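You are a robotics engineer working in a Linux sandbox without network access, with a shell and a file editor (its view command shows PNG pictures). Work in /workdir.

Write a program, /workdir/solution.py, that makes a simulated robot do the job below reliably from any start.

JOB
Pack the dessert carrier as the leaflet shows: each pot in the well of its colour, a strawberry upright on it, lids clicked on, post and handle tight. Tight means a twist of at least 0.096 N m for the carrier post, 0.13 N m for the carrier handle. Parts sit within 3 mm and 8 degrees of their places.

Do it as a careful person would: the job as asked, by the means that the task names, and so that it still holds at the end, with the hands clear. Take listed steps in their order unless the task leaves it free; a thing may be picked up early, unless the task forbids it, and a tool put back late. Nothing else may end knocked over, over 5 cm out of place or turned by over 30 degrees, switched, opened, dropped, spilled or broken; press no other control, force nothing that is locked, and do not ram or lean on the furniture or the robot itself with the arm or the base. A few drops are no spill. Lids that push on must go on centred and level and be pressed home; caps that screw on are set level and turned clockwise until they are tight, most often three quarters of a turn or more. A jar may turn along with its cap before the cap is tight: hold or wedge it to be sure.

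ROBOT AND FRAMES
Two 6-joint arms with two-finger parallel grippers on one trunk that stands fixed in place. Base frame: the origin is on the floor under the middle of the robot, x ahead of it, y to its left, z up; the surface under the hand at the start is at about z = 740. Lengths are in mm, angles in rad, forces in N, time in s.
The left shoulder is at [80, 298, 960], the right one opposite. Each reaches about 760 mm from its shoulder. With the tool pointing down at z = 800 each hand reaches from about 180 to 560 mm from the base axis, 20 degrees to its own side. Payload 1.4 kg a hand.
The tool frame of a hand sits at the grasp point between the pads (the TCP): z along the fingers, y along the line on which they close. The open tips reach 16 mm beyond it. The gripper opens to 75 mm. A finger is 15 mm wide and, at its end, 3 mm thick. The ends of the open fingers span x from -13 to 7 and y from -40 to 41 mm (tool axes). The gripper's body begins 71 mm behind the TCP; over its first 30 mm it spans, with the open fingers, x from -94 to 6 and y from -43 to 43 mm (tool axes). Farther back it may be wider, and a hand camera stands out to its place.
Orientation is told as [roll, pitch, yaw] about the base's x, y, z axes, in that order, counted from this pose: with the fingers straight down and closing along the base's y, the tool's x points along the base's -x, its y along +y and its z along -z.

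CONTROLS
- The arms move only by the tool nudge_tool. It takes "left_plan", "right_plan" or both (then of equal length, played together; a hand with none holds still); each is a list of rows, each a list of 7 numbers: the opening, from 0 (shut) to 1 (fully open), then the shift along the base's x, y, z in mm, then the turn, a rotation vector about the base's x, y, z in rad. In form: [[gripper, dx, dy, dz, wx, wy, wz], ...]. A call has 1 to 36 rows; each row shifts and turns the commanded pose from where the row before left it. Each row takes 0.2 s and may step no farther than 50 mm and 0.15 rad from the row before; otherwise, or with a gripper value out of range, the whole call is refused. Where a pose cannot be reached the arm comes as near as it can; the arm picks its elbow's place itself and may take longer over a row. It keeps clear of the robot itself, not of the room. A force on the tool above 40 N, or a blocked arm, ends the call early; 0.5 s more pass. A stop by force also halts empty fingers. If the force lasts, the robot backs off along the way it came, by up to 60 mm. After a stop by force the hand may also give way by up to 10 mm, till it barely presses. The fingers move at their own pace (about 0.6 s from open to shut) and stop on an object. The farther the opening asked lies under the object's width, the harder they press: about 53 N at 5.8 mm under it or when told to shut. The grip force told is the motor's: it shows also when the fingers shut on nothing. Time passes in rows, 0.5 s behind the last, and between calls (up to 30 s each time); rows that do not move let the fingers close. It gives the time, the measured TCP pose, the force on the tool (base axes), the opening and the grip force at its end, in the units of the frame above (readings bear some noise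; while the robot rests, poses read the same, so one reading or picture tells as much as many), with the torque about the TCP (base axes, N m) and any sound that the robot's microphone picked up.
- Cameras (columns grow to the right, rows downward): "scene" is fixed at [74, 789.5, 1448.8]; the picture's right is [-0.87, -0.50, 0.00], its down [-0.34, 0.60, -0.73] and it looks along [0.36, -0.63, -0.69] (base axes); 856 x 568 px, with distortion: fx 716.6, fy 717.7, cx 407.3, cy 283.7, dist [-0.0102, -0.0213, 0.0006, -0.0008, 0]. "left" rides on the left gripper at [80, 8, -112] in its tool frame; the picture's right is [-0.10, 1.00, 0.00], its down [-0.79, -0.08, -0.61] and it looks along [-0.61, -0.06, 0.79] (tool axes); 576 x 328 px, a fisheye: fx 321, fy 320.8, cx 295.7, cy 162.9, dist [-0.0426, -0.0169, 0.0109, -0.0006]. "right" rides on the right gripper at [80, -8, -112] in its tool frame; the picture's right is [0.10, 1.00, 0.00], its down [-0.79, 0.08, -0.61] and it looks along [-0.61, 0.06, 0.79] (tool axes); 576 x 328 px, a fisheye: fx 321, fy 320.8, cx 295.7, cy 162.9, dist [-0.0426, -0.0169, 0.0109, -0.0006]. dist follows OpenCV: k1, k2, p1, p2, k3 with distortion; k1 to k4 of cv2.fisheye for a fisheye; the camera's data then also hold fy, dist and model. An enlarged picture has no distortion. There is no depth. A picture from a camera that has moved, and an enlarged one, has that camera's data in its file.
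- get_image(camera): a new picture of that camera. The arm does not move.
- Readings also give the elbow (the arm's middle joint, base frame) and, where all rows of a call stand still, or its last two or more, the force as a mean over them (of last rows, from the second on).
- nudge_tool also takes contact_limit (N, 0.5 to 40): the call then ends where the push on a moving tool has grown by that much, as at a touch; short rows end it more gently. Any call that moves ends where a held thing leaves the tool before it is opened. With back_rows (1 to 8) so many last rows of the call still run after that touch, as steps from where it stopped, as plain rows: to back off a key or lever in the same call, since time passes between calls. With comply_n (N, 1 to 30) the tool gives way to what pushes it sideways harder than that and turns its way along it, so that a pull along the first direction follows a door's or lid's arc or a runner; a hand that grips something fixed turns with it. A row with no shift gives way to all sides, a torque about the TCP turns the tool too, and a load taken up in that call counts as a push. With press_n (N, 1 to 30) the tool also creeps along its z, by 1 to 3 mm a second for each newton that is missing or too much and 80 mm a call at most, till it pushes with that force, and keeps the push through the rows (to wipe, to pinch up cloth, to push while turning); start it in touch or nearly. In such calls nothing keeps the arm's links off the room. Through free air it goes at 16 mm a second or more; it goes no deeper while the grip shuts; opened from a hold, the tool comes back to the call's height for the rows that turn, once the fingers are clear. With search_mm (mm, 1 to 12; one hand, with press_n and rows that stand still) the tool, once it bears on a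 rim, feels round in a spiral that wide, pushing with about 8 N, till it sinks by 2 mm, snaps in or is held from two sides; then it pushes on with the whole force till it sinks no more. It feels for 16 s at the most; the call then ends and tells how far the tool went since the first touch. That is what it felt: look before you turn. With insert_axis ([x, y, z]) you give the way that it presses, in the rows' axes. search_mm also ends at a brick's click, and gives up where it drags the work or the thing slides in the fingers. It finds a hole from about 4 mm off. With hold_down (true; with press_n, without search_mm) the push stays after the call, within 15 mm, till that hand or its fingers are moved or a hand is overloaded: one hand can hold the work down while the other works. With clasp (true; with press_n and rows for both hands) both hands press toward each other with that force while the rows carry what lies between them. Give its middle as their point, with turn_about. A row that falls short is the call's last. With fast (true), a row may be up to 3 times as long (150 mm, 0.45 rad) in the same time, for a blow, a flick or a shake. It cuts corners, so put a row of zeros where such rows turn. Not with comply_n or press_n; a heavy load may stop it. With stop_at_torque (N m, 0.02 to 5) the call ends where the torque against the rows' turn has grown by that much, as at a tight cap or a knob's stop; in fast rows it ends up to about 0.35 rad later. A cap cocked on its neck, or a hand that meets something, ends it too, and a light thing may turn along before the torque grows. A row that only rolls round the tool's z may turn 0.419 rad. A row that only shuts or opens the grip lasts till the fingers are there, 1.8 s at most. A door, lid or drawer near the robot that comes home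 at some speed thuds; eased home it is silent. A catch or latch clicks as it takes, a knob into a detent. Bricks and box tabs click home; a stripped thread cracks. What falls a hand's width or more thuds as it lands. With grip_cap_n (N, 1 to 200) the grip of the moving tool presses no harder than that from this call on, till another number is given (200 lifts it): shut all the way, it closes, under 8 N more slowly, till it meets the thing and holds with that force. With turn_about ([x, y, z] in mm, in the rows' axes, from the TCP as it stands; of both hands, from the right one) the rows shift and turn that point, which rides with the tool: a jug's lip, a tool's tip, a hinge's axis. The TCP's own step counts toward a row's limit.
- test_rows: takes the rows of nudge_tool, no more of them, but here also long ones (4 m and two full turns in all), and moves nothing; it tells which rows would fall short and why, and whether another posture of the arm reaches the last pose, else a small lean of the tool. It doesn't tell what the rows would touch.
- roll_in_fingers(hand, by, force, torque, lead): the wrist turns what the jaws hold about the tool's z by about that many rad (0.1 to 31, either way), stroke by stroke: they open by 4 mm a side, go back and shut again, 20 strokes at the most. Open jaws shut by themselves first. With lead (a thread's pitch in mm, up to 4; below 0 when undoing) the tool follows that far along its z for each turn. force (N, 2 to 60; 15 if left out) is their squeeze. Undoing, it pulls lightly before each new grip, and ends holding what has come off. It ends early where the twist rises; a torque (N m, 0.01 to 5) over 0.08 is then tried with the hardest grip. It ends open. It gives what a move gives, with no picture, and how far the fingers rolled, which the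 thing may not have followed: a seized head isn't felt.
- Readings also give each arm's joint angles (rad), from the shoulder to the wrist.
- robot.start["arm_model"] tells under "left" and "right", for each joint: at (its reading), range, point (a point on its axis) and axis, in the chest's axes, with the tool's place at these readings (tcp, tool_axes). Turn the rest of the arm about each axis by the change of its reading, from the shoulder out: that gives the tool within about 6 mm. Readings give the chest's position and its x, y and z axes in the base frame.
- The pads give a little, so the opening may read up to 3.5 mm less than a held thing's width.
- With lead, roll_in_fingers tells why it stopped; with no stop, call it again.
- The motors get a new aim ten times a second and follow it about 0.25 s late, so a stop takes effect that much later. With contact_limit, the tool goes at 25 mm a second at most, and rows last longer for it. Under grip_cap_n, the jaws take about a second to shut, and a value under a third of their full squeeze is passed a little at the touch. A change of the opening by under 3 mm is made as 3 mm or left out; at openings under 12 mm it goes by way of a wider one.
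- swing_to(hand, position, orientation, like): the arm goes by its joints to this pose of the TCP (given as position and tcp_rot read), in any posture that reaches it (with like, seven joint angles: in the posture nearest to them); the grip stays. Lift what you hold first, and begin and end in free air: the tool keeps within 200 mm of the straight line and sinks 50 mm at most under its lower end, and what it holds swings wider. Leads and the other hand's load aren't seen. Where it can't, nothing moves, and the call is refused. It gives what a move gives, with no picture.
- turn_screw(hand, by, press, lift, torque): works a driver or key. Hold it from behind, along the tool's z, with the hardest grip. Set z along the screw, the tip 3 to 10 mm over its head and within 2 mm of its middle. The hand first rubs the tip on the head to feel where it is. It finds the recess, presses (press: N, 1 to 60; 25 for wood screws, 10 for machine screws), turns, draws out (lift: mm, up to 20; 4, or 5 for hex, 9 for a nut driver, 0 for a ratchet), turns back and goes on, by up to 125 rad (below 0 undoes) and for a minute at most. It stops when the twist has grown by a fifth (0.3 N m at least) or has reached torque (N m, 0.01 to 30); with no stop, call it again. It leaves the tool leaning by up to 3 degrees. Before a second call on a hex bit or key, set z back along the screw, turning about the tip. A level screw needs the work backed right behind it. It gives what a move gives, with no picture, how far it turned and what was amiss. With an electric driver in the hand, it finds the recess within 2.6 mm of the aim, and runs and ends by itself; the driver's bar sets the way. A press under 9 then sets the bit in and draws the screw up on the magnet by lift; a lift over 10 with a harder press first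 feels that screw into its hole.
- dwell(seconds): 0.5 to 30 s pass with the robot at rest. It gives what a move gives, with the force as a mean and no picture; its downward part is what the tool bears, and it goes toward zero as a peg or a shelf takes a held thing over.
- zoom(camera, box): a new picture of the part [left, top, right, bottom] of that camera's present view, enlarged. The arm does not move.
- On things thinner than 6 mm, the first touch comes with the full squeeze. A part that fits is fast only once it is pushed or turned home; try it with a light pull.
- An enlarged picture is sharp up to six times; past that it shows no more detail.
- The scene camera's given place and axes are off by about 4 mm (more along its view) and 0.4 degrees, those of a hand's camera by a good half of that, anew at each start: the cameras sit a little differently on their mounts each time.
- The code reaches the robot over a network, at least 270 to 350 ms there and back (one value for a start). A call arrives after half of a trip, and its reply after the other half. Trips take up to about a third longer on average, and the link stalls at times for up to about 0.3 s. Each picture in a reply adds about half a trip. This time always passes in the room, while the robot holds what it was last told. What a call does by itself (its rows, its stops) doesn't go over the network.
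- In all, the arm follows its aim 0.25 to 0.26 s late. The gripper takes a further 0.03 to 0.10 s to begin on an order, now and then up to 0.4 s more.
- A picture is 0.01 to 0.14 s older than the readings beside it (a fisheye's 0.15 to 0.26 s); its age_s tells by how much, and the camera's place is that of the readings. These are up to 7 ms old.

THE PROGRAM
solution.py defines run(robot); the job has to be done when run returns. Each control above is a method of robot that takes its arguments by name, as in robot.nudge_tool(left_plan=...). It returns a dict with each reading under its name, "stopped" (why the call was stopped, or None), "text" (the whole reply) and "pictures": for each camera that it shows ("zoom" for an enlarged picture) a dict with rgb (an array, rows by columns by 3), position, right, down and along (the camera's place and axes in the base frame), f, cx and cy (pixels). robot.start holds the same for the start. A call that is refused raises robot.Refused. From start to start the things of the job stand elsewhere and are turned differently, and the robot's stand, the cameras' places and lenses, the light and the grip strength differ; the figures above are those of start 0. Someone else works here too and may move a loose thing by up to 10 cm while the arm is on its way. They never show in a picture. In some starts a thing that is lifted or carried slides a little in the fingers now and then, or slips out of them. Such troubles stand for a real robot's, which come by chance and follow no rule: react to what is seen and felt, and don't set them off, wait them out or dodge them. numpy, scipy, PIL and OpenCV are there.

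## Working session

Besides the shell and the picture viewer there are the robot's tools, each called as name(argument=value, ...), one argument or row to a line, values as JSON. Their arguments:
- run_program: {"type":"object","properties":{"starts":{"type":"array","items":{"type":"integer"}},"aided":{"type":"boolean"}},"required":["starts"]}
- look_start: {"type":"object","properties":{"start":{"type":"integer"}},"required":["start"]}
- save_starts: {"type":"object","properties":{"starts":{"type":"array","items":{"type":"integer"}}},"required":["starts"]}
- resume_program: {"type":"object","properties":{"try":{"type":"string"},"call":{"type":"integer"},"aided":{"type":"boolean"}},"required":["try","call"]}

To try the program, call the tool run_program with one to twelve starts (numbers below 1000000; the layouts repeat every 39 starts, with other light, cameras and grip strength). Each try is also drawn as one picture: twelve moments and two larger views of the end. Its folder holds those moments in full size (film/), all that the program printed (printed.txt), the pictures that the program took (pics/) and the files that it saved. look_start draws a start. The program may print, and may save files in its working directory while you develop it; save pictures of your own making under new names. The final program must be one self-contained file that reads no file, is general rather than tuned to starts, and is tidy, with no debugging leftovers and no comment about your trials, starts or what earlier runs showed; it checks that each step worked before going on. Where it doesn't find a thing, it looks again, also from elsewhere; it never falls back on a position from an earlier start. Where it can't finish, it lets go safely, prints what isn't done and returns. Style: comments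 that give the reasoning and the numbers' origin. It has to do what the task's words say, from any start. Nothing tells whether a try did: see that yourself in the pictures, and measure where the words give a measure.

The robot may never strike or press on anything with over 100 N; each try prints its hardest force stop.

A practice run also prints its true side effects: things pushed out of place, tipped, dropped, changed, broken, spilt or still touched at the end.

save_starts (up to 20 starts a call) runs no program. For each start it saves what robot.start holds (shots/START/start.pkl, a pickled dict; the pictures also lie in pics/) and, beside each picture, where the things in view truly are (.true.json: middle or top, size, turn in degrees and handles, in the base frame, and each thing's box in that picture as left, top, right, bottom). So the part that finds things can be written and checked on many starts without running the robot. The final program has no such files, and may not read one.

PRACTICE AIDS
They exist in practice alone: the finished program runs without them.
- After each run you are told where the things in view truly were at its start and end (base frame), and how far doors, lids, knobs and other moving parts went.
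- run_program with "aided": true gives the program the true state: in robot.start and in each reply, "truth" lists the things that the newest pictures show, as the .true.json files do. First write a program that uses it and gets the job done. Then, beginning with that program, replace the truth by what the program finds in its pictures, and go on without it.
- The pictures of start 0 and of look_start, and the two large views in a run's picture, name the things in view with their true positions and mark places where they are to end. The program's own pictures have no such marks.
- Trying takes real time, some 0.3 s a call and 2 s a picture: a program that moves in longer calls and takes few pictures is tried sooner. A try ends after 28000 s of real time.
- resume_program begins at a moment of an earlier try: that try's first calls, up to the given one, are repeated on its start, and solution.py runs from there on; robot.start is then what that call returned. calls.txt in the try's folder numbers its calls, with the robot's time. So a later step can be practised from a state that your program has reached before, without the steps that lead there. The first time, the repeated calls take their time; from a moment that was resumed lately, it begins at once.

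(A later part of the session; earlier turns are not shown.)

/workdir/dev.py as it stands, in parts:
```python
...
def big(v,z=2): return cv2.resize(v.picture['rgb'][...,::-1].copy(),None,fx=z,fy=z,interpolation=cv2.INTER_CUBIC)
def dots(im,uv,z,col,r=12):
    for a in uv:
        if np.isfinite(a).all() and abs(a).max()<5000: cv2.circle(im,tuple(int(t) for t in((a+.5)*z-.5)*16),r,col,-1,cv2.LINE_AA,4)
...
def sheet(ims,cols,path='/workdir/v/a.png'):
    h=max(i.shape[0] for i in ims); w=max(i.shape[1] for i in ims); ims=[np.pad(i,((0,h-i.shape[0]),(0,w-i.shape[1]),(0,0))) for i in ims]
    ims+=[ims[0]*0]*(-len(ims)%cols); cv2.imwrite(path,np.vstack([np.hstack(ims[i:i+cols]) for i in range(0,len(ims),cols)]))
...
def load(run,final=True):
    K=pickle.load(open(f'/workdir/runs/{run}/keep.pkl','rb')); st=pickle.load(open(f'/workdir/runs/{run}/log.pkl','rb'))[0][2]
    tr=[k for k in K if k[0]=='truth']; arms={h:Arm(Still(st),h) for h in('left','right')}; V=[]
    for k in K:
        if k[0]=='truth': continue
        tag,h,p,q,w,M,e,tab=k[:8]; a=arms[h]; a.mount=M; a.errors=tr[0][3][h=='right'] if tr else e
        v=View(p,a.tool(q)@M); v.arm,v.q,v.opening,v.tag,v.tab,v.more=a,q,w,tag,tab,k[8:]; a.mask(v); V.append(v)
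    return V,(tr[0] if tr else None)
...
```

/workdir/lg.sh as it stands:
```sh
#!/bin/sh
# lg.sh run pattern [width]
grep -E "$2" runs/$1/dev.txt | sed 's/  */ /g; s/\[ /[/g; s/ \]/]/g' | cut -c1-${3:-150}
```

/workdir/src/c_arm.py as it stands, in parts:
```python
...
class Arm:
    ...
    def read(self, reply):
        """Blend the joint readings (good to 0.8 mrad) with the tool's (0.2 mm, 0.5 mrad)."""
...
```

run_program(
  starts=[8,9,23,10,33,12],
)

```text
start 8: the program ran to its end; ended at 423 s after 197 calls; force stops 0; side effects: none; picture: runs/015_start8/film.png
truly, at the start (base frame, mm): carrier base middle [375.0, -35.0, 754.0], turned -55.0 degrees; strawberry fluff pot middle [319.0, 392.0, 770.0], turned 106.0 degrees; small strawberry middle [405.0, 167.0, 755.0], turned 113.0 degrees; lemon fluff pot middle [532.0, 290.0, 770.0], turned -57.0 degrees; small strawberry middle [331.0, 208.0, 761.0], turned -43.0 degrees; chocolate fluff pot middle [530.0, 202.0, 770.0], turned 109.0 degrees; small strawberry middle [406.0, 347.0, 755.0], turned 98.0 degrees; blueberry fluff pot middle [566.0, 83.0, 770.0], turned -14.0 degrees; small strawberry middle [240.0, 144.0, 755.0], turned 15.0 degrees; cool pack middle [466.0, 431.0, 774.0], turned -56.0 degrees; keeper disc middle [560.0, -286.0, 749.0], turned -91.0 degrees; dome lid middle [241.0, -230.0, 759.0], turned 107.0 degrees; dome lid middle [282.0, -340.0, 759.0], turned -97.0 degrees; dome lid middle [380.0, -216.0, 759.0], turned -90.0 degrees; dome lid middle [405.0, -320.0, 759.0], turned 50.0 degrees; carrier post middle [358.0, -481.0, 808.0], turned -71.0 degrees
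truly, at the end (base frame, mm): carrier base middle [375.0, -35.0, 754.0], turned -55.0 degrees; small strawberry middle [363.0, -100.0, 822.0], turned 147.0 degrees; lemon fluff pot middle [363.0, -100.0, 785.0], turned -38.0 degrees; chocolate fluff pot middle [440.0, -47.0, 785.0], turned 18.0 degrees; small strawberry middle [439.0, -47.0, 822.0], turned 10.0 degrees; blueberry fluff pot middle [566.0, 83.0, 770.0], turned -14.0 degrees; small strawberry middle [240.0, 144.0, 755.0], turned 15.0 degrees; cool pack middle [466.0, 431.0, 774.0], turned -56.0 degrees; keeper disc middle [560.0, -286.0, 749.0], turned -91.0 degrees; dome lid middle [241.0, -230.0, 759.0], turned 107.0 degrees; dome lid middle [282.0, -340.0, 759.0], turned -97.0 degrees; dome lid middle [363.0, -100.0, 826.0], turned -35.0 degrees; dome lid middle [440.0, -47.0, 826.0], turned 161.0 degrees; carrier post middle [358.0, -481.0, 808.0], turned -71.0 degrees; carrier handle middle [436.0, -461.0, 759.0], turned -4.0 degrees; fruit slate middle [294.0, 225.0, 743.0], turned -90.0 degrees
The carrier is packed.
real 384 cpu 38 calls 198

start 9: the program ran to its end; ended at 669 s after 310 calls; force stops 0; side effects: none; picture: runs/015_start9/film.png
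truly, at the start (base frame, mm): carrier base middle [410.0, -34.0, 754.0], turned -93.0 degrees; strawberry fluff pot middle [559.0, 314.0, 770.0], turned -58.0 degrees; small strawberry middle [572.0, 199.0, 755.0], turned 103.0 degrees; lemon fluff pot middle [412.0, 286.0, 770.0], turned -98.0 degrees; small strawberry middle [267.0, 46.0, 755.0], turned 15.0 degrees; chocolate fluff pot middle [581.0, 18.0, 770.0], turned -57.0 degrees; small strawberry middle [517.0, 229.0, 755.0], turned -72.0 degrees; blueberry fluff pot middle [431.0, 171.0, 770.0], turned 113.0 degrees; small strawberry middle [230.0, 244.0, 755.0], turned -111.0 degrees; cool pack middle [418.0, 378.0, 774.0], turned -96.0 degrees; keeper disc middle [541.0, -260.0, 749.0], turned -89.0 degrees; dome lid middle [251.0, -215.0, 759.0], turned -32.0 degrees; dome lid middle [390.0, -264.0, 759.0], turned 125.0 degrees; dome lid middle [265.0, -333.0, 759.0], turned -31.0 degrees; dome lid middle [592.0, -95.0, 759.0], turned -9.0 degrees; carrier post middle [356.0, -434.0, 808.0], turned -104.0 degrees
truly, at the end (base frame, mm): carrier base middle [410.0, -34.0, 754.0], turned -93.0 degrees; strawberry fluff pot middle [559.0, 314.0, 770.0], turned -58.0 degrees; small strawberry middle [572.0, 199.0, 755.0], turned 103.0 degrees; lemon fluff pot middle [360.0, -79.0, 785.0], turned -82.0 degrees; small strawberry middle [457.0, -85.0, 822.0], turned 112.0 degrees; chocolate fluff pot middle [455.0, -84.0, 785.0], turned -38.0 degrees; small strawberry middle [361.0, -78.0, 822.0], turned -54.0 degrees; blueberry fluff pot middle [431.0, 171.0, 770.0], turned 113.0 degrees; small strawberry middle [230.0, 244.0, 755.0], turned -111.0 degrees; cool pack middle [418.0, 378.0, 774.0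], turned -96.0 degrees; keeper disc middle [541.0, -260.0, 749.0], turned -89.0 degrees; dome lid middle [453.0, -87.0, 849.0], turned -5.0 degrees; dome lid middle [360.0, -79.0, 826.0], turned 161.0 degrees; dome lid middle [455.0, -84.0, 826.0], turned 131.0 degrees; dome lid middle [592.0, -95.0, 759.0], turned -9.0 degrees; carrier post middle [356.0, -434.0, 808.0], turned -104.0 degrees
T 138 the strawberry is not well in its place
T 244 the lid has not stayed in its place
T 309 the lid has not stayed in its place
Stopped because the lid has not stayed in its place. Not done: click a lid onto the brown pot; draw the hands back.
real 592 cpu 78 calls 311

start 23: the program ran to its end; ended at 723 s after 300 calls; force stops 0; side effects: none; picture: runs/015_start23/film.png
truly, at the start (base frame, mm): carrier base middle [326.0, 66.0, 754.0], turned 109.0 degrees; strawberry fluff pot middle [432.0, 336.0, 770.0], turned -47.0 degrees; small strawberry middle [439.0, 501.0, 755.0], turned -112.0 degrees; lemon fluff pot middle [520.0, 318.0, 770.0], turned -106.0 degrees; small strawberry middle [430.0, 242.0, 755.0], turned -165.0 degrees; chocolate fluff pot middle [508.0, 214.0, 770.0], turned -130.0 degrees; small strawberry middle [551.0, 108.0, 755.0], turned -69.0 degrees; blueberry fluff pot middle [335.0, 295.0, 770.0], turned 12.0 degrees; small strawberry middle [219.0, 225.0, 761.0], turned 39.0 degrees; cool pack middle [257.0, 495.0, 774.0], turned 95.0 degrees; keeper disc middle [510.0, -179.0, 749.0], turned -90.0 degrees; dome lid middle [260.0, -150.0, 759.0], turned 173.0 degrees; dome lid middle [454.0, -457.0, 759.0], turned 2.0 degrees; dome lid middle [345.0, -122.0, 759.0], turned 11.0 degrees; dome lid middle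 [544.0, 29.0, 759.0], turned 145.0 degrees; carrier post middle [331.0, -317.0, 808.0], turned -88.0 degrees
truly, at the end (base frame, mm): carrier base middle [326.0, 66.0, 754.0], turned 109.0 degrees; strawberry fluff pot middle [432.0, 336.0, 770.0], turned -47.0 degrees; small strawberry middle [439.0, 501.0, 755.0], turned -112.0 degrees; lemon fluff pot middle [520.0, 318.0, 770.0], turned -106.0 degrees; small strawberry middle [430.0, 242.0, 755.0], turned -165.0 degrees; chocolate fluff pot middle [508.0, 214.0, 770.0], turned -130.0 degrees; small strawberry middle [551.0, 108.0, 755.0], turned -69.0 degrees; blueberry fluff pot middle [335.0, 295.0, 770.0], turned 12.0 degrees; small strawberry middle [219.0, 225.0, 761.0], turned 39.0 degrees; cool pack middle [257.0, 495.0, 774.0], turned 95.0 degrees; keeper disc middle [510.0, -179.0, 749.0], turned -90.0 degrees; dome lid middle [260.0, -150.0, 759.0], turned 173.0 degrees; dome lid middle [454.0, -457.0, 759.0], turned 2.0 degrees; dome lid middle [345.0, -122.0, 759.0], turned 11.0 degrees; dome lid middle [544.0, 29.0, 759.0], turned 145.0 degrees; carrier post middle [326.0, 66.0, 816.0], turned 54.0 degrees
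T 226 the keeper disc could not be picked up
T 299 the keeper disc could not be picked up
Stopped because the keeper disc could not be picked up. Not done: put the keeper disc on; stand the handle up; put the handle on; tighten the handle; draw the hands back.
real 559 cpu 63 calls 301

start 10: the program ran to its end; ended at 854 s after 347 calls; force stops 1, the hardest at 40 N; side effects: none; picture: runs/015_start10/film.png
truly, at the start (base frame, mm): carrier base middle [294.0, 18.0, 754.0], turned -149.0 degrees; strawberry fluff pot middle [510.0, -44.0, 770.0], turned 32.0 degrees; small strawberry middle [418.0, 344.0, 755.0], turned -140.0 degrees; lemon fluff pot middle [553.0, 351.0, 770.0], turned 82.0 degrees; small strawberry middle [493.0, 163.0, 755.0], turned -47.0 degrees; chocolate fluff pot middle [338.0, 303.0, 770.0], turned 53.0 degrees; small strawberry middle [484.0, 438.0, 755.0], turned 79.0 degrees; blueberry fluff pot middle [474.0, 53.0, 770.0], turned 21.0 degrees; small strawberry middle [444.0, 212.0, 755.0], turned -91.0 degrees; cool pack middle [290.0, 464.0, 774.0], turned -175.0 degrees; keeper disc middle [540.0, -196.0, 749.0], turned -90.0 degrees; dome lid middle [230.0, -242.0, 759.0], turned -133.0 degrees; dome lid middle [234.0, -496.0, 759.0], turned 47.0 degrees; dome lid middle [374.0, -254.0, 759.0], turned -80.0 degrees; dome lid middle [507.0, -416.0, 759.0], turned 99.0 degrees; carrier post middle [244.0, -370.0, 808.0], turned -90.0 degrees
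truly, at the end (base frame, mm): carrier base middle [294.0, 18.0, 754.0], turned -149.0 degrees; strawberry fluff pot middle [544.0, -118.0, 770.0], turned 31.0 degrees; small strawberry middle [418.0, 344.0, 755.0], turned -140.0 degrees; lemon fluff pot middle [553.0, 351.0, 770.0], turned 82.0 degrees; small strawberry middle [493.0, 163.0, 755.0], turned -47.0 degrees; chocolate fluff pot middle [338.0, 303.0, 770.0], turned 53.0 degrees; small strawberry middle [484.0, 438.0, 755.0], turned 79.0 degrees; blueberry fluff pot middle [452.0, 11.0, 767.0], turned 1.0 degrees; small strawberry middle [444.0, 212.0, 755.0], turned -91.0 degrees; cool pack middle [290.0, 464.0, 774.0], turned -175.0 degrees; keeper disc middle [293.0, 18.0, 855.0], turned -48.0 degrees; dome lid middle [230.0, -242.0, 759.0], turned -133.0 degrees; dome lid middle [234.0, -496.0, 759.0], turned 47.0 degrees; dome lid middle [374.0, -254.0, 759.0], turned -80.0 degrees; dome lid middle [507.0, -416.0, 759.0], turned 99.0 degrees; carrier post middle [294.0, 18.0, 816.0], turned 114.0 degrees
T 259 the left arm was stopped on its way: stopped in row 4 (left hand): the force on the tool passed its limit at 40 N (the readings are from after the stop); the commanded pose is now the measured one
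T 347 no handle is to be seen
Stopped because no handle is to be seen. Not done: put the handle on; tighten the handle; draw the hands back.
real 673 cpu 64 calls 348

start 33: the program ran to its end; ended at 598 s after 254 calls; force stops 0; side effects: none; picture: runs/015_start33/film.png
truly, at the start (base frame, mm): carrier base middle [626.0, 54.0, 754.0], turned -88.0 degrees; strawberry fluff pot middle [377.0, 128.0, 770.0], turned -20.0 degrees; small strawberry middle [496.0, 521.0, 755.0], turned 134.0 degrees; lemon fluff pot middle [536.0, 347.0, 770.0], turned -4.0 degrees; small strawberry middle [432.0, 487.0, 755.0], turned -163.0 degrees; chocolate fluff pot middle [551.0, 254.0, 770.0], turned -26.0 degrees; small strawberry middle [488.0, 449.0, 755.0], turned 148.0 degrees; blueberry fluff pot middle [675.0, 278.0, 770.0], turned 98.0 degrees; small strawberry middle [465.0, 119.0, 755.0], turned -156.0 degrees; cool pack middle [629.0, 409.0, 774.0], turned -67.0 degrees; keeper disc middle [648.0, -209.0, 749.0], turned -73.0 degrees; dome lid middle [460.0, 15.0, 759.0], turned 10.0 degrees; dome lid middle [370.0, 31.0, 759.0], turned -111.0 degrees; dome lid middle [375.0, -139.0, 759.0], turned -112.0 degrees; dome lid middle [467.0, -232.0, 759.0], turned -101.0 degrees; carrier post middle [389.0, -364.0, 808.0], turned -90.0 degrees
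truly, at the end (base frame, mm): carrier base middle [547.0, -9.0, 754.0], turned -89.0 degrees; strawberry fluff pot middle [409.0, 171.0, 770.0], turned -10.0 degrees; small strawberry middle [496.0, 521.0, 755.0], turned 134.0 degrees; lemon fluff pot middle [536.0, 347.0, 770.0], turned -4.0 degrees; small strawberry middle [432.0, 487.0, 755.0], turned -163.0 degrees; chocolate fluff pot middle [551.0, 254.0, 770.0], turned -26.0 degrees; small strawberry middle [488.0, 449.0, 755.0], turned 148.0 degrees; blueberry fluff pot middle [675.0, 278.0, 770.0], turned 98.0 degrees; small strawberry middle [445.0, 225.0, 755.0], turned -105.0 degrees; cool pack middle [629.0, 409.0, 774.0], turned -67.0 degrees; keeper disc middle [648.0, -209.0, 749.0], turned -73.0 degrees; dome lid middle [334.0, -12.0, 759.0], turned 0.0 degrees; dome lid middle [333.0, 95.0, 759.0], turned -111.0 degrees; dome lid middle [375.0, -139.0, 759.0], turned -112.0 degrees; dome lid middle [467.0, -232.0, 759.0], turned -101.0 degrees; carrier post middle [389.0, -364.0, 808.0], turned -90.0 degrees
T 192 the post could not be picked up
T 253 the post could not be picked up
Stopped because the post could not be picked up. Not done: put the post on; tighten the post; put the cool pack over the post; draw the hands back.
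real 500 cpu 101 calls 255

start 12: the program ran to its end; ended at 510 s after 249 calls; force stops 0; side effects: fc lid2 is still touched; picture: runs/015_start12/film.png
truly, at the start (base frame, mm): carrier base middle [524.0, 50.0, 754.0], turned -90.0 degrees; strawberry fluff pot middle [557.0, 399.0, 770.0], turned 21.0 degrees; small strawberry middle [548.0, 313.0, 755.0], turned -127.0 degrees; lemon fluff pot middle [484.0, 534.0, 770.0], turned 90.0 degrees; small strawberry middle [382.0, 325.0, 761.0], turned -175.0 degrees; chocolate fluff pot middle [693.0, 203.0, 770.0], turned -179.0 degrees; small strawberry middle [728.0, 282.0, 755.0], turned -24.0 degrees; blueberry fluff pot middle [597.0, 212.0, 770.0], turned -150.0 degrees; small strawberry middle [346.0, 145.0, 755.0], turned 52.0 degrees; cool pack middle [628.0, 492.0, 774.0], turned -52.0 degrees; keeper disc middle [592.0, -167.0, 749.0], turned 107.0 degrees; dome lid middle [476.0, -451.0, 759.0], turned 85.0 degrees; dome lid middle [433.0, -104.0, 759.0], turned 86.0 degrees; dome lid middle [371.0, -13.0, 759.0], turned 6.0 degrees; dome lid middle [418.0, -204.0, 759.0], turned -8.0 degrees; carrier post middle [394.0, -320.0, 808.0], turned -90.0 degrees
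truly, at the end (base frame, mm): carrier base middle [524.0, 50.0, 754.0], turned -90.0 degrees; strawberry fluff pot middle [557.0, 399.0, 770.0], turned 21.0 degrees; small strawberry middle [548.0, 313.0, 755.0], turned -127.0 degrees; lemon fluff pot middle [484.0, 534.0, 770.0], turned 90.0 degrees; small strawberry middle [382.0, 325.0, 761.0], turned -175.0 degrees; chocolate fluff pot middle [693.0, 203.0, 770.0], turned -179.0 degrees; small strawberry middle [728.0, 282.0, 755.0], turned -24.0 degrees; blueberry fluff pot middle [597.0, 212.0, 770.0], turned -150.0 degrees; small strawberry middle [458.0, -151.0, 755.0], turned 12.0 degrees; cool pack middle [628.0, 492.0, 774.0], turned -52.0 degrees; keeper disc middle [592.0, -167.0, 749.0], turned 107.0 degrees; dome lid middle [476.0, -451.0, 759.0], turned 85.0 degrees; dome lid middle [354.0, -147.0, 759.0], turned 86.0 degrees; dome lid middle [260.0, 399.0, 1016.0], turned 88.0 degrees; dome lid middle [418.0, -204.0, 759.0], turned -8.0 degrees; carrier post middle [394.0, -320.0, 808.0], turned -90.0 degrees
T 61 there is no room to put the lid down
T 248 the carrier base could not be brought within reach
Stopped because the carrier base could not be brought within reach. Not done: bring the base within reach; put the post on; tighten the post; put the cool pack over the post; draw the hands back.
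real 577 cpu 66 calls 250
```

```bash
cd /workdir && ./lg.sh 015_start8 'lid|press|SOUND|dip|slab|STOP' 170 | tail -32; echo; ./lg.sh 015_start9 'CHECK|press|SOUND|TROU|slab|STOP' 150
```

```text
64 dip [0. 0.] [0.44 1.07 -0.87 0.88 -0.19 0.1] [0.28 -0.01 2.6]
84 dip [0. 0.] [-0.09 1.23 -0.63 0.39 0.39 0.] [-0.07 0.03 0.32]
105 dip [0. 0.] [-1.42 1.12 -2.41 0.82 0.67 -0.28] [-1.84 2.25 1.79]
127 dip [0. 0.] [0.17 0.42 -0.49 -0.3 0.68 0.48] [-1.09 0.99 3.71]
131 plan lid [388.74 -213.48 739.92] 1.6 1 0.26 1
134 hover lid [0.69 3.62 0.79 -0.01 -0.01 0.]
143 grip lid 56.7 7.7 0.2 [0.96 0.84 1.07 0.03 -0.54 0.11]
146 held lid 0.32 25 [-0.75 0.02 -0.3 -0.01 0.18 0.] [0.79 0.45 1.42 0.56 0.89 0.57]
153 dip [0. 0.] [1.28 0.63 4.66 0.3 -0.04 -0.06] [-1.54 -1.01 5.31]
154 press 5 [1.05 0.58 4.11 0.29 0.07 -0.04] [-1.06 -0.49 6.48] 56.3
155 press 8 [0.67 0.83 3.93 0.27 0.08 0.06] [-0.99 0.14 9.31] 56.3
156 press 11 [-1.2 -0.16 -6.45 -0.4 1.17 0.13] [-0.24 -0.18 8.62] 59.5
157 press 14 [0.05 -0.74 -11.03 -0.66 1.2 0.07] [0.07 -0.54 13.48] 59.5
158 press 18 [-0.07 -0.49 -12.83 -0.88 1.5 0.11] [-1.27 -0.69 20.8] 59.5
159 press 22 [-4.83 -6.3 -42.69 -2.77 2.96 0.33] [2.04 0.79 12.5] 56.8
160 press 26 [-5.36 -6.72 -46.67 -3.44 3.43 0.4] [-1.9 -0.04 27.32] 56.7
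164 CHECK lid 0.46 43 [0.3 1.38 -1.21 -0.03 0.1 0.]
164 CKPT click a lid onto the yellow pot None
164 plan lid [416.52 -315.35 740.25] 1.2 1 0.26 0
166 hover lid [-1.13 -0.49 0.3 -0. -0.02 0.]
176 grip lid 56.9 8.1 1.1 [-0.81 0.65 -0.67 -0.07 0.25 -0.04]
179 held lid 0.38 31 [1.2 0.17 -0.85 -0.01 -1.1 0.01] [0.54 0.36 1.2 0.54 1.15 0.57]
185 dip [0. 0.] [0.49 0.7 3.95 -0.14 0.97 -0.18] [-0.78 -0.43 3.6]
186 press 5 [0.36 0.97 3.6 -0.16 0.99 -0.17] [-0.03 -0.08 6.15] 56.9
187 press 8 [0.23 1.02 1.09 -0.28 1.07 -0.14] [0.57 -0.03 6.94] 56.9
188 press 11 [-0.5 0.29 -7.32 -0.54 1.51 -0.17] [-0.22 -0.23 8.81] 59.7
189 press 14 [-0.91 -0.8 -12.45 -0.89 1.78 -0.19] [-1.2 -0.22 12.78] 59.9
190 press 18 [-3.55 -3.47 -45.9 -1.97 2.85 0.17] [0.8 0.77 8.27] 56.9
191 press 22 [-2.93 -2.45 -47.86 -1.83 2.58 0.3] [-2.19 -1.39 22.95] 56.7
192 press 26 [-4.75 -3.46 -49.82 -2.09 2.8 0.36] [-2.05 -1.19 26.86] 56.7
196 CHECK lid 0.33 30 [-0.86 0.7 -1.02 -0.1 0.09 -0.]
196 CKPT click a lid onto the brown pot None

48 slab [(np.float64(0.26), 23, array([18.07, 1.3 , -0.18])), (np.float64(0.13), 12, array([51.52, -0.02, 0.01]))]
70 CHECK yellow pot 0.92 55 [0.22 0.04 -0.81 -0.04 0.03 0.]
92 CHECK brown pot 0.88 53 [0.43 -0.13 -0.73 0.01 0.11 0.]
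114 CHECK strawberry 0.62 25 [-0.35 0.24 -0.06 -0. -0. 0.]
137 CHECK strawberry 0.57 23 [-1.83 -1.81 -0.5 0.01 -0.01 -0.]
137 TROUBLE the strawberry is not well in its place
188 CHECK strawberry 0.65 26 [-0.18 -1.68 -0.59 0.01 -0. -0.]
204 press 5 [0.24 -1.2 -1.21 -0.54 0.31 -0.11] [0.14 0.15 5.19] 59.6
205 press 8 [0.34 -1.28 -2.03 -0.64 0.33 -0.13] [-0.08 -0.36 8.8] 59.6
206 press 11 [0.23 -1.66 -2.59 -0.66 0.45 -0.09] [-0.5 -0.08 11.81] 59.6
207 press 14 [-0.19 -1.93 -8.74 -1. 0.83 -0.06] [-0.17 -0.47 13.21] 59.6
208 press 18 [-1.75 -3.89 -24.93 -1.92 1.87 0.01] [0.98 0.31 14.4] 59.6
209 press 22 [-8.16 -8.66 -45.15 -3.15 3.56 0.05] [0.92 0.93 14.54] 57.0
210 press 26 [-9.99 -10.29 -48.75 -3.66 4.19 0.03] [-0.81 -0.97 27.86] 57.0
214 CHECK lid 0.35 33 [-0.25 0.2 -0.09 -0.02 0.01 -0.]
233 press 5 [1.2 0.9 3.23 0.26 0.12 -0.05] [-1.33 -0.45 5.64] 59.9
234 press 8 [1.31 0.98 0.64 0.29 0.28 -0.12] [0.17 0.14 7.51] 59.9
235 press 11 [0.17 0.7 -6.65 0.04 0.89 -0.07] [-0.52 -0.06 9.73] 59.9
236 press 14 [-1.05 0.05 -18.12 -0.47 1.67 -0.03] [-0.12 0.17 11.42] 59.6
237 press 18 [-5.09 -1.64 -45.68 -1.52 3.12 0.26] [0.82 0.63 10.83] 56.6
238 press 22 [-5.54 -1.03 -47.85 -1.62 3.06 0.4] [-1.61 -0.34 23.49] 56.6
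239 press 26 [-7.64 -2.38 -51.31 -1.87 3.52 0.44] [-2.57 -1.28 27.43] 56.6
243 CHECK lid 0.24 21 [-0.1 -0.55 0.06 -0.02 0.03 -0.]
243 TROUBLE the lid has not stayed in its place
298 press 5 [1.93 0.05 18.78 0.22 -0.13 -0.45] [-2.04 -1.62 9.03] 59.6
299 press 8 [1.44 0.24 18.67 0.2 -0.07 -0.42] [-1.65 -1.47 10.01] 59.6
300 press 11 [0.76 -0.43 17.53 -0.06 0.09 -0.38] [-1.61 -2.02 13.01] 59.6
301 press 14 [0.02 -0.25 10.34 -0.44 0.73 -0.42] [-0.72 -0.5 14.91] 59.6
302 press 18 [-0.58 -0.07 4.32 -0.68 1.17 -0.25] [-1.29 -0.24 18.85] 59.6
303 press 22 [-2.97 -1.27 -19.34 -1.71 2.88 -0.13] [0.09 0.25 17.03] 60.3
304 press 26 [-4.18 -2.35 -27.49 -2.31 3.5 -0.06] [-2.3 -1.22 26.56] 60.3
308 CHECK lid 0.17 16 [0.61 -1.47 -0.37 0.02 0.02 -0.]
308 TROUBLE the lid has not stayed in its place
```

```bash
cd /workdir && ./lg.sh 015_start9 'grip lid|held lid|dip' 170 | tail -9; python3 - <<'E'
import pickle
L=pickle.load(open('/workdir/runs/015_start8/log.pkl','rb'))
print(L[156][2].keys())
for i in range(141,162):
    n,k,r=L[i]; print(i,n,r.get('right_width'),r.get('right_gripper_force'),[x for x in r if 'sound' in x or 'hear' in x],[l for l in r['text'].split('\n') if not l.startswith(('left','right','chest','t:'))])
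print(L[157][2]['text'])
E
cat > t_x.py <<'E'
exec(open('dev.py').read())
ims=[]
for r in ('015_start8','015_start9'):
    V,_=load(r)
    for v in V:
        if any(w in v.tag for w in('near lid','held lid','check lid')):
            im=big(v,2)
            for i,P,uv,n,c in v.more[-1]: dots(im,uv,2,(0,0,255),14)
            im=im[:440,300:860].copy(); cv2.putText(im,v.tag,(5,20),0,.7,(0,0,255),2); ims.append(im)
sheet(ims[:9],3)
E
python3 t_x.py
```

```text
196 grip lid 56.6 8.0 -1.1 [0.15 -0.72 -0.84 -0.16 -0.19 0.03]
199 held lid 0.21 17 [-0.43 0.07 -0.15 -0.02 -0.04 0.] [0.87 0.48 1.67 0.55 1.21 0.57]
203 dip [0. 0.] [0.26 -0.61 -0.89 -0.48 0.25 -0.09] [-0.27 -0.42 2.56]
223 grip lid 57.0 8.3 -0.2 [0.28 -0.79 -0.31 -0.08 0.1 -0.09]
226 held lid 0.25 20 [-0.36 0.03 0.01 -0.01 0.33 0.] [0.87 0.48 1.54 0.54 0.94 0.57]
232 dip [0. 0.] [1.83 0.84 4.41 0.31 -0.05 -0.14] [-1.73 -0.7 4.53]
285 grip lid 56.2 9.1 0.1 [0.46 0.44 0.51 -0.12 -0.04 0.26]
288 held lid 0.25 20 [-0.33 -0.04 -0.05 0.03 0.27 -0.01] [0.9 0.48 1.57 0.55 0.9 0.57]
297 dip [0. 0.] [2.01 0.2 18.45 0.23 -0.15 -0.45] [-3.03 -2.35 10.55]
dict_keys(['stopped', 'text', 't', 'left_position', 'left_tcp_rot', 'left_force', 'left_mean force', 'left_torque', 'left_width', 'left_gripper_force', 'left_joint angles', 'left_elbow', 'right_position', 'right_tcp_rot', 'right_force', 'right_mean force', 'right_torque', 'right_width', 'right_gripper_force', 'right_joint angles', 'right_elbow', "right joints allow a turn about the tool's z of", 'chest position', 'chest axes', 'pictures'])
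141 nudge_tool 75.0 0.1 [] []
142 nudge_tool 56.8 8.7 [] []
143 nudge_tool 56.7 7.7 [] []
144 nudge_tool 56.7 7.8 [] []
145 nudge_tool 56.6 8.1 [] []
146 get_image None None [] ['taken']
147 nudge_tool 56.6 7.5 [] []
148 nudge_tool 56.6 8.5 [] []
149 nudge_tool 56.6 8.6 [] []
150 nudge_tool 56.6 7.6 [] []
151 nudge_tool 56.6 7.7 [] []
152 nudge_tool 56.6 7.5 [] []
153 nudge_tool 56.6 7.6 [] []
154 nudge_tool 56.3 8.9 [] []
155 nudge_tool 56.3 9.1 [] []
156 nudge_tool 59.5 14.2 [] []
157 nudge_tool 59.5 14.1 ['heard'] ['heard: snap']
158 nudge_tool 59.5 13.8 [] []
159 nudge_tool 56.8 9.8 [] []
160 nudge_tool 56.7 9.2 [] []
161 nudge_tool 56.7 9.1 [] []
t: 344.7
left_position: [261.2, 400.7, 1018.7]
left_tcp_rot: [0.0, -0.026, 0.477]
left_force: [1.8, 0.0, 0.2]
left_mean force: [0.51, 0.14, 0.31]
left_torque: [0.01, 0.0, 0.01]
left_width: 32.4
left_gripper_force: 0.1
left_joint angles: [-0.466, -0.026, 0.0, 1.693, 1.449, 1.573, 0.01]
left_elbow: [72.0, 306.0, 1224.0]
right_position: [364.0, -103.4, 815.6]
right_tcp_rot: [0.054, -0.22, 1.159]
right_force: [0.2, -0.4, 13.8]
right_mean force: [0.07, -0.54, 13.48]
right_torque: [0.08, 0.09, -0.01]
right_width: 59.5
right_gripper_force: 14.1
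right_joint angles: [0.564, 0.499, 0.0, 1.861, 0.628, 1.401, -0.586]
right_elbow: [183.9, -222.1, 1192.0]
right joints allow a turn about the tool's z of: [2.793, -1.396]
chest position: [-0.2, 0.1, 959.9]
chest axes: [[1.0, 0.0, 0.0002], [0.0, 1.0, 0.0], [-0.0002, 0.0, 1.0]]
heard: snap
```

View /workdir/v/a.png

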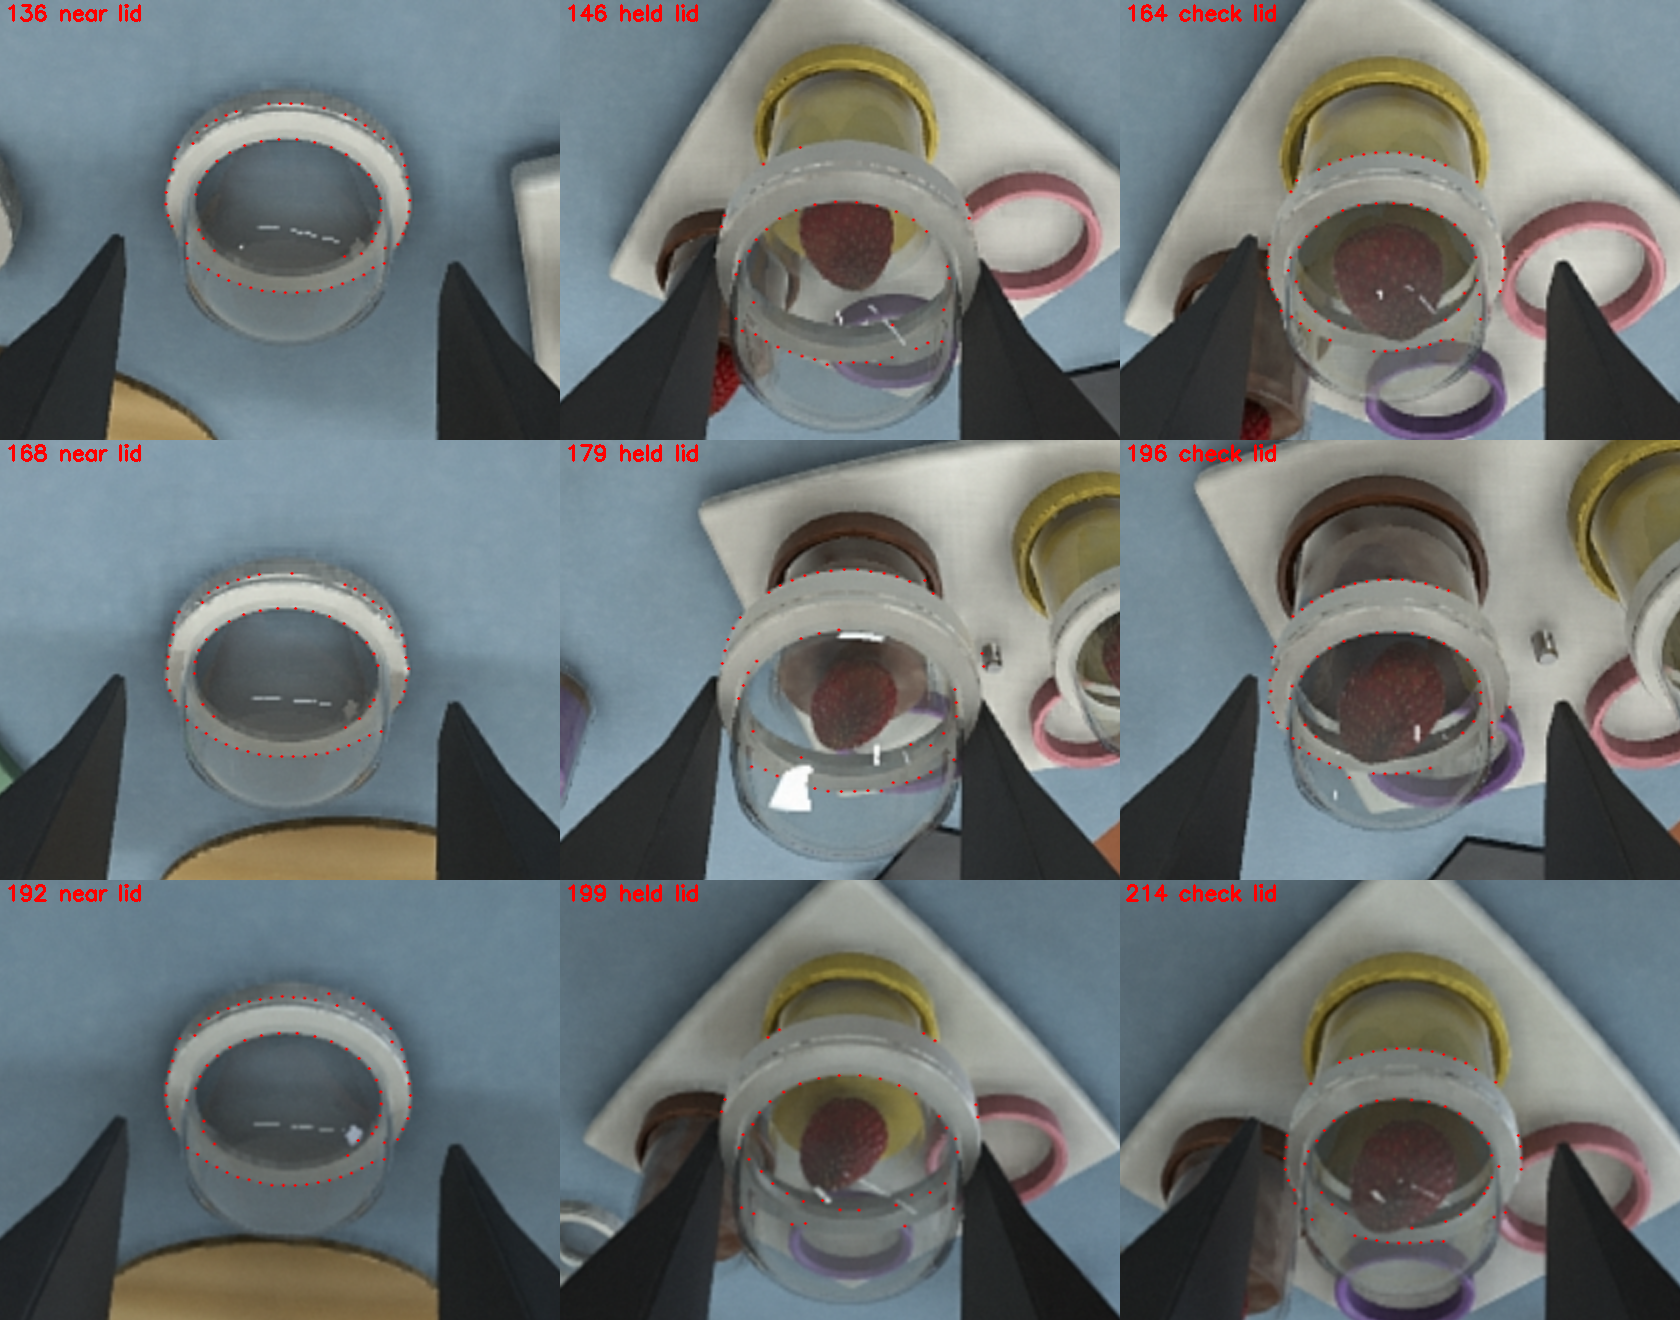

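```bash
cd /workdir && python3 - <<'E'
import pickle,glob
for f in sorted(glob.glob('runs/015*/log.pkl')):
    L=pickle.load(open(f,'rb')); print(f[9:16],[(i,l[2]['heard']) for i,l in enumerate(L) if 'heard' in l[2]])
E
grep -h slab runs/015*/dev.txt | sed 's/np.float64//g; s/array//g; s/  */ /g'; echo; ./lg.sh 015_start23 'disc|unspot|near|TROU|turn|pull' 140 | awk '$1>40' | head -30; echo; ./lg.sh 015_start10 '.' 130 | awk '$1>228 && $1<262'
```

```text
start10 []
start12 []
start23 []
start33 []
start8/ [(157, 'snap'), (189, 'snap')]
start9/ [(207, 'snap'), (236, 'snap')]
48 slab [((0.48), 52, ([-12.47, 5.68, 0.08])), ((0.34), 40, ([21.85, 2.24, -0.06]))]
48 slab [((0.29), 31, ([40.43, 8.89, -0.29])), ((0.39), 44, ([ 0.3 , -4.61, 0.04]))]
48 slab [((0.2), 20, ([ 7.64, 1.51, -0.01])), ((0.13), 15, ([15.14, -9.43, 0.05]))]
46 slab [(0.0, 0, ([0., 0., 0.])), ((0.09), 8, ([30.68, -2.04, -0.28]))]
48 slab [((0.12), 14, ([-4.94, 3.1 , 0.03])), ((0.03), 3, ([38.8 , -0.1 , -0.38]))]
48 slab [((0.26), 23, ([18.07, 1.3 , -0.18])), ((0.13), 12, ([51.52, -0.02, 0.01]))]

52 near 0.61 47 [-0.06 0.71 -0.36 0. -0.01 0.]
71 turn 180 True [0.89 -1.38 0.5 -0.4 0.27 179.64] [1.77 2.15 3.6] [0.06 0.03 0.] 16.9 [0.06, 0.03, 0.0] [-2.53 0.47 13.17 13.93 17.57 4.9]
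72 pull 2.6 3.5 [0.98 1.36 -3.58]
80 near 0.6 48 [-0.93 1.05 -0.17 -0.08 -0.1 -0.]
86 turn 180 True [1.48 1.23 -0.54 1.13 0.44 -179.85] [-1.3 2.76 1.92] [-0.13 -0.22 0.05] 16.9 [-0.13, -0.22, 0.05] [4.7 25.15 -14.07 12.8 -1
93 near 0.66 53 [-1.71 1.43 0.09 -0.08 -0.08 0.]
99 turn 180 True [2.31 1.96 -0.77 -1. -0.77 179.78] [-1.96 2.13 1.79] [-0.06 -0.3 0.02] 16.9 [-0.06, -0.3, 0.02] [5.71 21.47 -8.45 7.19 -21.
106 near 0.65 52 [-0.9 1.23 0.13 -0.09 -0.1 -0.]
112 turn 180 True [1.63 1.33 -0.76 1.02 0.61 -179.89] [-1.56 1.44 1.74] [0.06 -0.12 0.06] 16.9 [0.06, -0.12, 0.06] [4.06 21.55 -9.41 9.85 -2
119 near 0.65 51 [-1.22 1. -0.04 -0.09 -0.11 0.]
126 turn 180 True [2.66 2.94 -0.92 0.88 0.8 -179.93] [-2.53 0.96 1.42] [-0.02 -0.27 0.01] 16.9 [-0.02, -0.27, 0.01] [-4.45 17.99 -5.75 4.66 
133 near 0.73 59 [0.94 2.33 0.94 -0.1 -0.08 0.]
140 turn 180 True [-1.35 -1.52 -0.8 -0.14 -0.01 179.89] [-1.93 1.15 1.41] [0.04 -0.15 0.02] 16.9 [0.04, -0.15, 0.02] [-0.09 18.71 -6.28 5.82
147 near 0.78 62 [0.15 2.13 0.82 -0.09 -0.08 -0.]
153 turn 180 True [-0. -0.08 -0.69 0.15 0.08 -179.69] [-1.94 0.17 1.06] [0.15 -0.1 0.01] 16.7 [0.15, -0.1, 0.01] [-9.64 18.62 -4.54 5.49 -9.
160 near 0.75 60 [0.53 2.23 0.09 -0.09 -0.09 -0.]
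167 turn 180 False [0.03 -0.7 -0.57 0.45 0.16 -178.62] [0.4 -0.5 -0.6] [-0.01 -0.13 -0.05] 16.7 [-0.03, -0.24, -0.05] [-1.42 -0.15 0.53 -1.4
174 near 0.72 58 [-0.03 2.08 0.29 -0.09 -0.12 -0.]
180 turn 180 False [0.67 -1.11 0.16 -0.36 -0.48 -5.73] [0.4 -0.3 -0.5] [0.12 0.17 -0.01] 16.9 [0.17, 0.24, -0.18] [-0.49 0.39 0.32 -1.2 -0.0
185 plan keeper disc [523.88 -176.97 740.14] 3.4 0 0.8 31
187 hover keeper disc [4.55 -5.6 1.32 -0.03 -0.02 -0.]
189 near 0.15 16 [0.5 -0.55 0.3 0.01 0.01 -0.]
190 plan keeper disc [528.43 -182.57 741.46] 4.1 0 0.89 30
192 unspotted 0.57 70
192 hover keeper disc [2.32 -0.18 0.66 -0.01 -0. -0.]
194 near 0.11 12 [0.69 -0.11 0.43 0. 0.01 -0.]
195 plan keeper disc [530.75 -182.75 742.12] 4.1 0 0.89 30
197 hover keeper disc [-2.44 0.07 -0.52 -0. 0. -0.]
199 near 0.05 7 [-0.32 -1.31 1.31 0. -0. 0.]
200 plan keeper disc [528.31 -182.68 741.6] 4.1 0 0.89 30

230 held handle 1.0 28 [-1.4 0.11 0.17 -0.01 -0.05 0.05] [0.48 0.29 1.12 0.57 1.28 0.45]
231 aim [3.76 0.08]
232 aim [0.77 -1.48]
233 dip [0. 0.] [0.72 0.49 1.3 0.36 -0.04 -0.01] [-0.47 0.2 5.73]
236 CKPT stand the handle up 563.0
236 plan handle [408.72 148.49 740.] 0.5 0 0.26 0
236 travel left 0 -4.0 [393.25 157.42 851.59]
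238 hover handle [1.02 0.31 0.02 -0.03 0.02 179.59]
240 near 0.98 65 [-1.58 0.47 0.32 -0.03 -0.01 0.12]
247 grip handle 0.0 0.1 -4.5 [8.39 1.88 -13.11 1.98 0.11 61.76]
249 plan handle [408.16 149.27 740.33] 0.5 0 0.26 1
249 travel left 0 -4.0 [392.69 158.36 851.91]
251 unspotted 0.0 0
251 travel left 0 -4.0 [250. 300. 1020.]
253 travel left 0 -4.0 [206.34 436.33 1020.]
256 travel left 0 0.1 [363.95 428.51 1020.]
257 STOPPED nudge_tool stopped in row 4 (left hand): the force on the tool passed its limit at 40 N (the readings are from after t
258 TROUBLE the left arm was stopped on its way: stopped in row 4 (left hand): the force on the tool passed its limit at 40 N (the
259 travel left 0 -4.0 [250. 300. 1020.]
261 travel left 0 -4.0 [206.34 436.33 1020.]
```

```bash
cd /workdir && ./lg.sh 015_start33 'site|plan|carried|grip|TROU|unspot|near|hover' 130 | head -48; echo; ./lg.sh 015_start12 'site|plan|carried|grip|TROU|unspot' 130 | head -24
```

```text
46 site 8.8 [633.47 56.87] [-216. -48.] ['pink pot', 'strawberry', 'lid', 'lid']
46 plan pink pot [383.12 134.04 739.91] 0.0 0 0.26 33
49 hover pink pot [3.49 -5.85 0.44 -0.03 -0.02 -0.]
51 near 0.9 54 [0.31 1.06 0.66 -0.04 -0.01 -0.]
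55 grip pink pot 53.0 15.7 -1.4 [-0.22 -1.3 -0.08 -0.16 0.1 -0.08]
64 site 8.8 [633.47 56.87] [-216. -60.] ['strawberry', 'lid', 'lid', 'lid']
64 plan strawberry [472.22 121.04 740.15] 0.0 0 0.26 34
66 hover strawberry [-0.26 1.04 -0.05 -0. 0. 0.]
68 near 0.45 18 [1.46 1.4 0.14 -0. 0. -0.]
73 grip strawberry 27.8 3.6 0.2 [-0.77 0.46 -0.3 0.1 0.11 -0.05]
82 site 8.6 [633.47 56.87] [-216. -132.] ['lid', 'lid', 'lid']
82 plan lid [376.85 31.64 740.14] 1.3 0 0.26 32
84 hover lid [1.78 -2.23 0.23 -0.02 -0.01 0.]
86 near 0.73 69 [0.05 0.88 0.97 -0. 0.02 -0.]
91 grip lid 57.3 7.8 -0.9 [-1.04 -0.51 -0.96 -0.02 0.19 -0.2]
100 site 28.5 [633.47 56.87] [-120. -48.] ['lid']
100 plan lid [469.8 14.03 740.02] 1.5 0 0.26 32
102 hover lid [-0.61 3.87 0.12 -0.02 0. 0.]
104 near 0.68 64 [0.14 0.19 0.65 0. 0.02 -0.]
110 grip lid 57.3 8.4 -1.0 [-0.25 -0.73 -0.92 -0.51 0.31 -0.03]
119 site 37.0 [633.47 56.87] [-36. -48.] []
119 plan base [633.47 56.87 740.] 2.0 0 0.7 31
121 hover base [0.9 2.79 0. 0. 0. -0.01]
123 near 0.7 199 [-1.77 -1.61 1.47 0.1 -0.11 -0.37]
127 grip base 6.7 52.9 -1.0 [-0.55 0.03 0.29 0.01 0.22 -0.01]
128 carried True [-1.67 -1.43 -1.05 0.31 0.33 -0.15] [-1.15 0.87 2.7] 6.7
132 site 35.1 [598.35 11.12] [-12. -12.] []
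132 plan base [598.35 11.12 740.] 1.3 0 0.55 33
134 hover base [-2.99 -1.47 0. 0. 0. -0.01]
136 near 0.79 230 [-1.09 0.6 0.15 0.16 -0.02 0.2]
140 grip base 6.9 53.2 -0.6 [-0.71 -0.14 -0.37 -0.09 -0.02 -0.04]
141 carried True [-2.61 -0.47 -0.92 0.3 0.54 -0.19] [0.23 0.61 2.78] 6.9
145 site 31.1 [580.74 -2.99] [-24. 0.] []
145 plan base [580.74 -2.99 740.] 0.7 1 0.55 3
148 hover base [-2.09 1.01 0. 0. 0. 0.13]
150 near 0.77 222 [-0.31 -0.33 -0.44 -0.1 0.12 -0.09]
154 grip base 6.7 53.2 0.1 [-0.93 -1.08 -1.17 -0.23 0.16 -0.04]
155 carried True [-2.69 -1.29 -0.12 -0.59 0.84 0.03] [-0.84 -0.74 4.98] 6.7
159 site 29.0 [553.5 -6.24] [0. 0.] []
161 plan post [391.98 -364.22 748.1] 4.4 1 0.55 35
163 unspotted 0.34 25
165 plan post [392.4 -364.65 748.02] 4.4 1 0.55 35
167 unspotted 0.49 37
169 plan post [392.27 -364.82 748.02] 4.4 1 0.55 35
171 unspotted 0.33 24
173 plan post [391.93 -364.75 748.03] 4.4 1 0.55 35
175 unspotted 0.45 34
177 plan post [392.53 -364.63 748.03] 4.4 1 0.55 35

48 site 5.2 [523.44 54.32] [-120. -48.] ['lid', 'lid']
48 plan lid [370.02 -10.43 739.95] 1.5 0 0.26 31
59 grip lid 56.6 7.5 -0.3 [-0.1 0.18 1.34 0.04 0.18 -0.02]
60 TROUBLE there is no room to put the lid down
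90 site 3.7 [523.19 54.84] [-120. -48.] ['lid']
90 plan lid [434.69 -101.28 739.99] 1.5 1 0.26 3
98 grip lid 56.6 8.3 1.3 [-1.04 0.66 1.16 -0.03 0.21 0.14]
107 site 3.8 [523.19 54.84] [-120. -24.] ['strawberry']
107 plan strawberry [343.76 148.02 740.15] 0.0 1 0.26 6
117 grip strawberry 25.5 7.5 -0.6 [0.48 -0.43 -1.17 0.14 -0.31 -0.09]
126 site 2.3 [523.19 54.84] [-120. -24.] []
126 plan base [523.19 54.84 740.] 0.0 0 0.26 32
139 grip base 50.7 51.1 -1.5 [0.94 -1.87 -3.03 -0.01 -0.58 -0.14]
142 site 2.3 [520.6 56.82] [-120. -24.] []
142 plan base [520.59 56.83 739.23] 0.0 0 0.26 32
154 grip base 50.7 50.7 -1.5 [-0.59 -0.27 -2.85 0.22 -0.07 -0.17]
157 site 2.3 [520.56 57.1] [-120. -24.] []
157 plan base [520.54 57.11 739.13] 0.0 0 0.26 32
169 grip base 50.7 51.2 -2.3 [0.23 -1.06 -2.58 0.26 -0.16 -0.23]
172 site 2.3 [520.92 57.2] [-120. -24.] []
172 plan base [520.91 57.21 739.26] 0.0 0 0.26 32
184 grip base 50.7 50.9 -2.1 [-0.83 -0.48 -2.64 0.47 0.21 -0.04]
187 site 2.3 [520.63 56.74] [-120. -24.] []
187 plan base [520.62 56.75 739.39] 0.0 0 0.26 32
```

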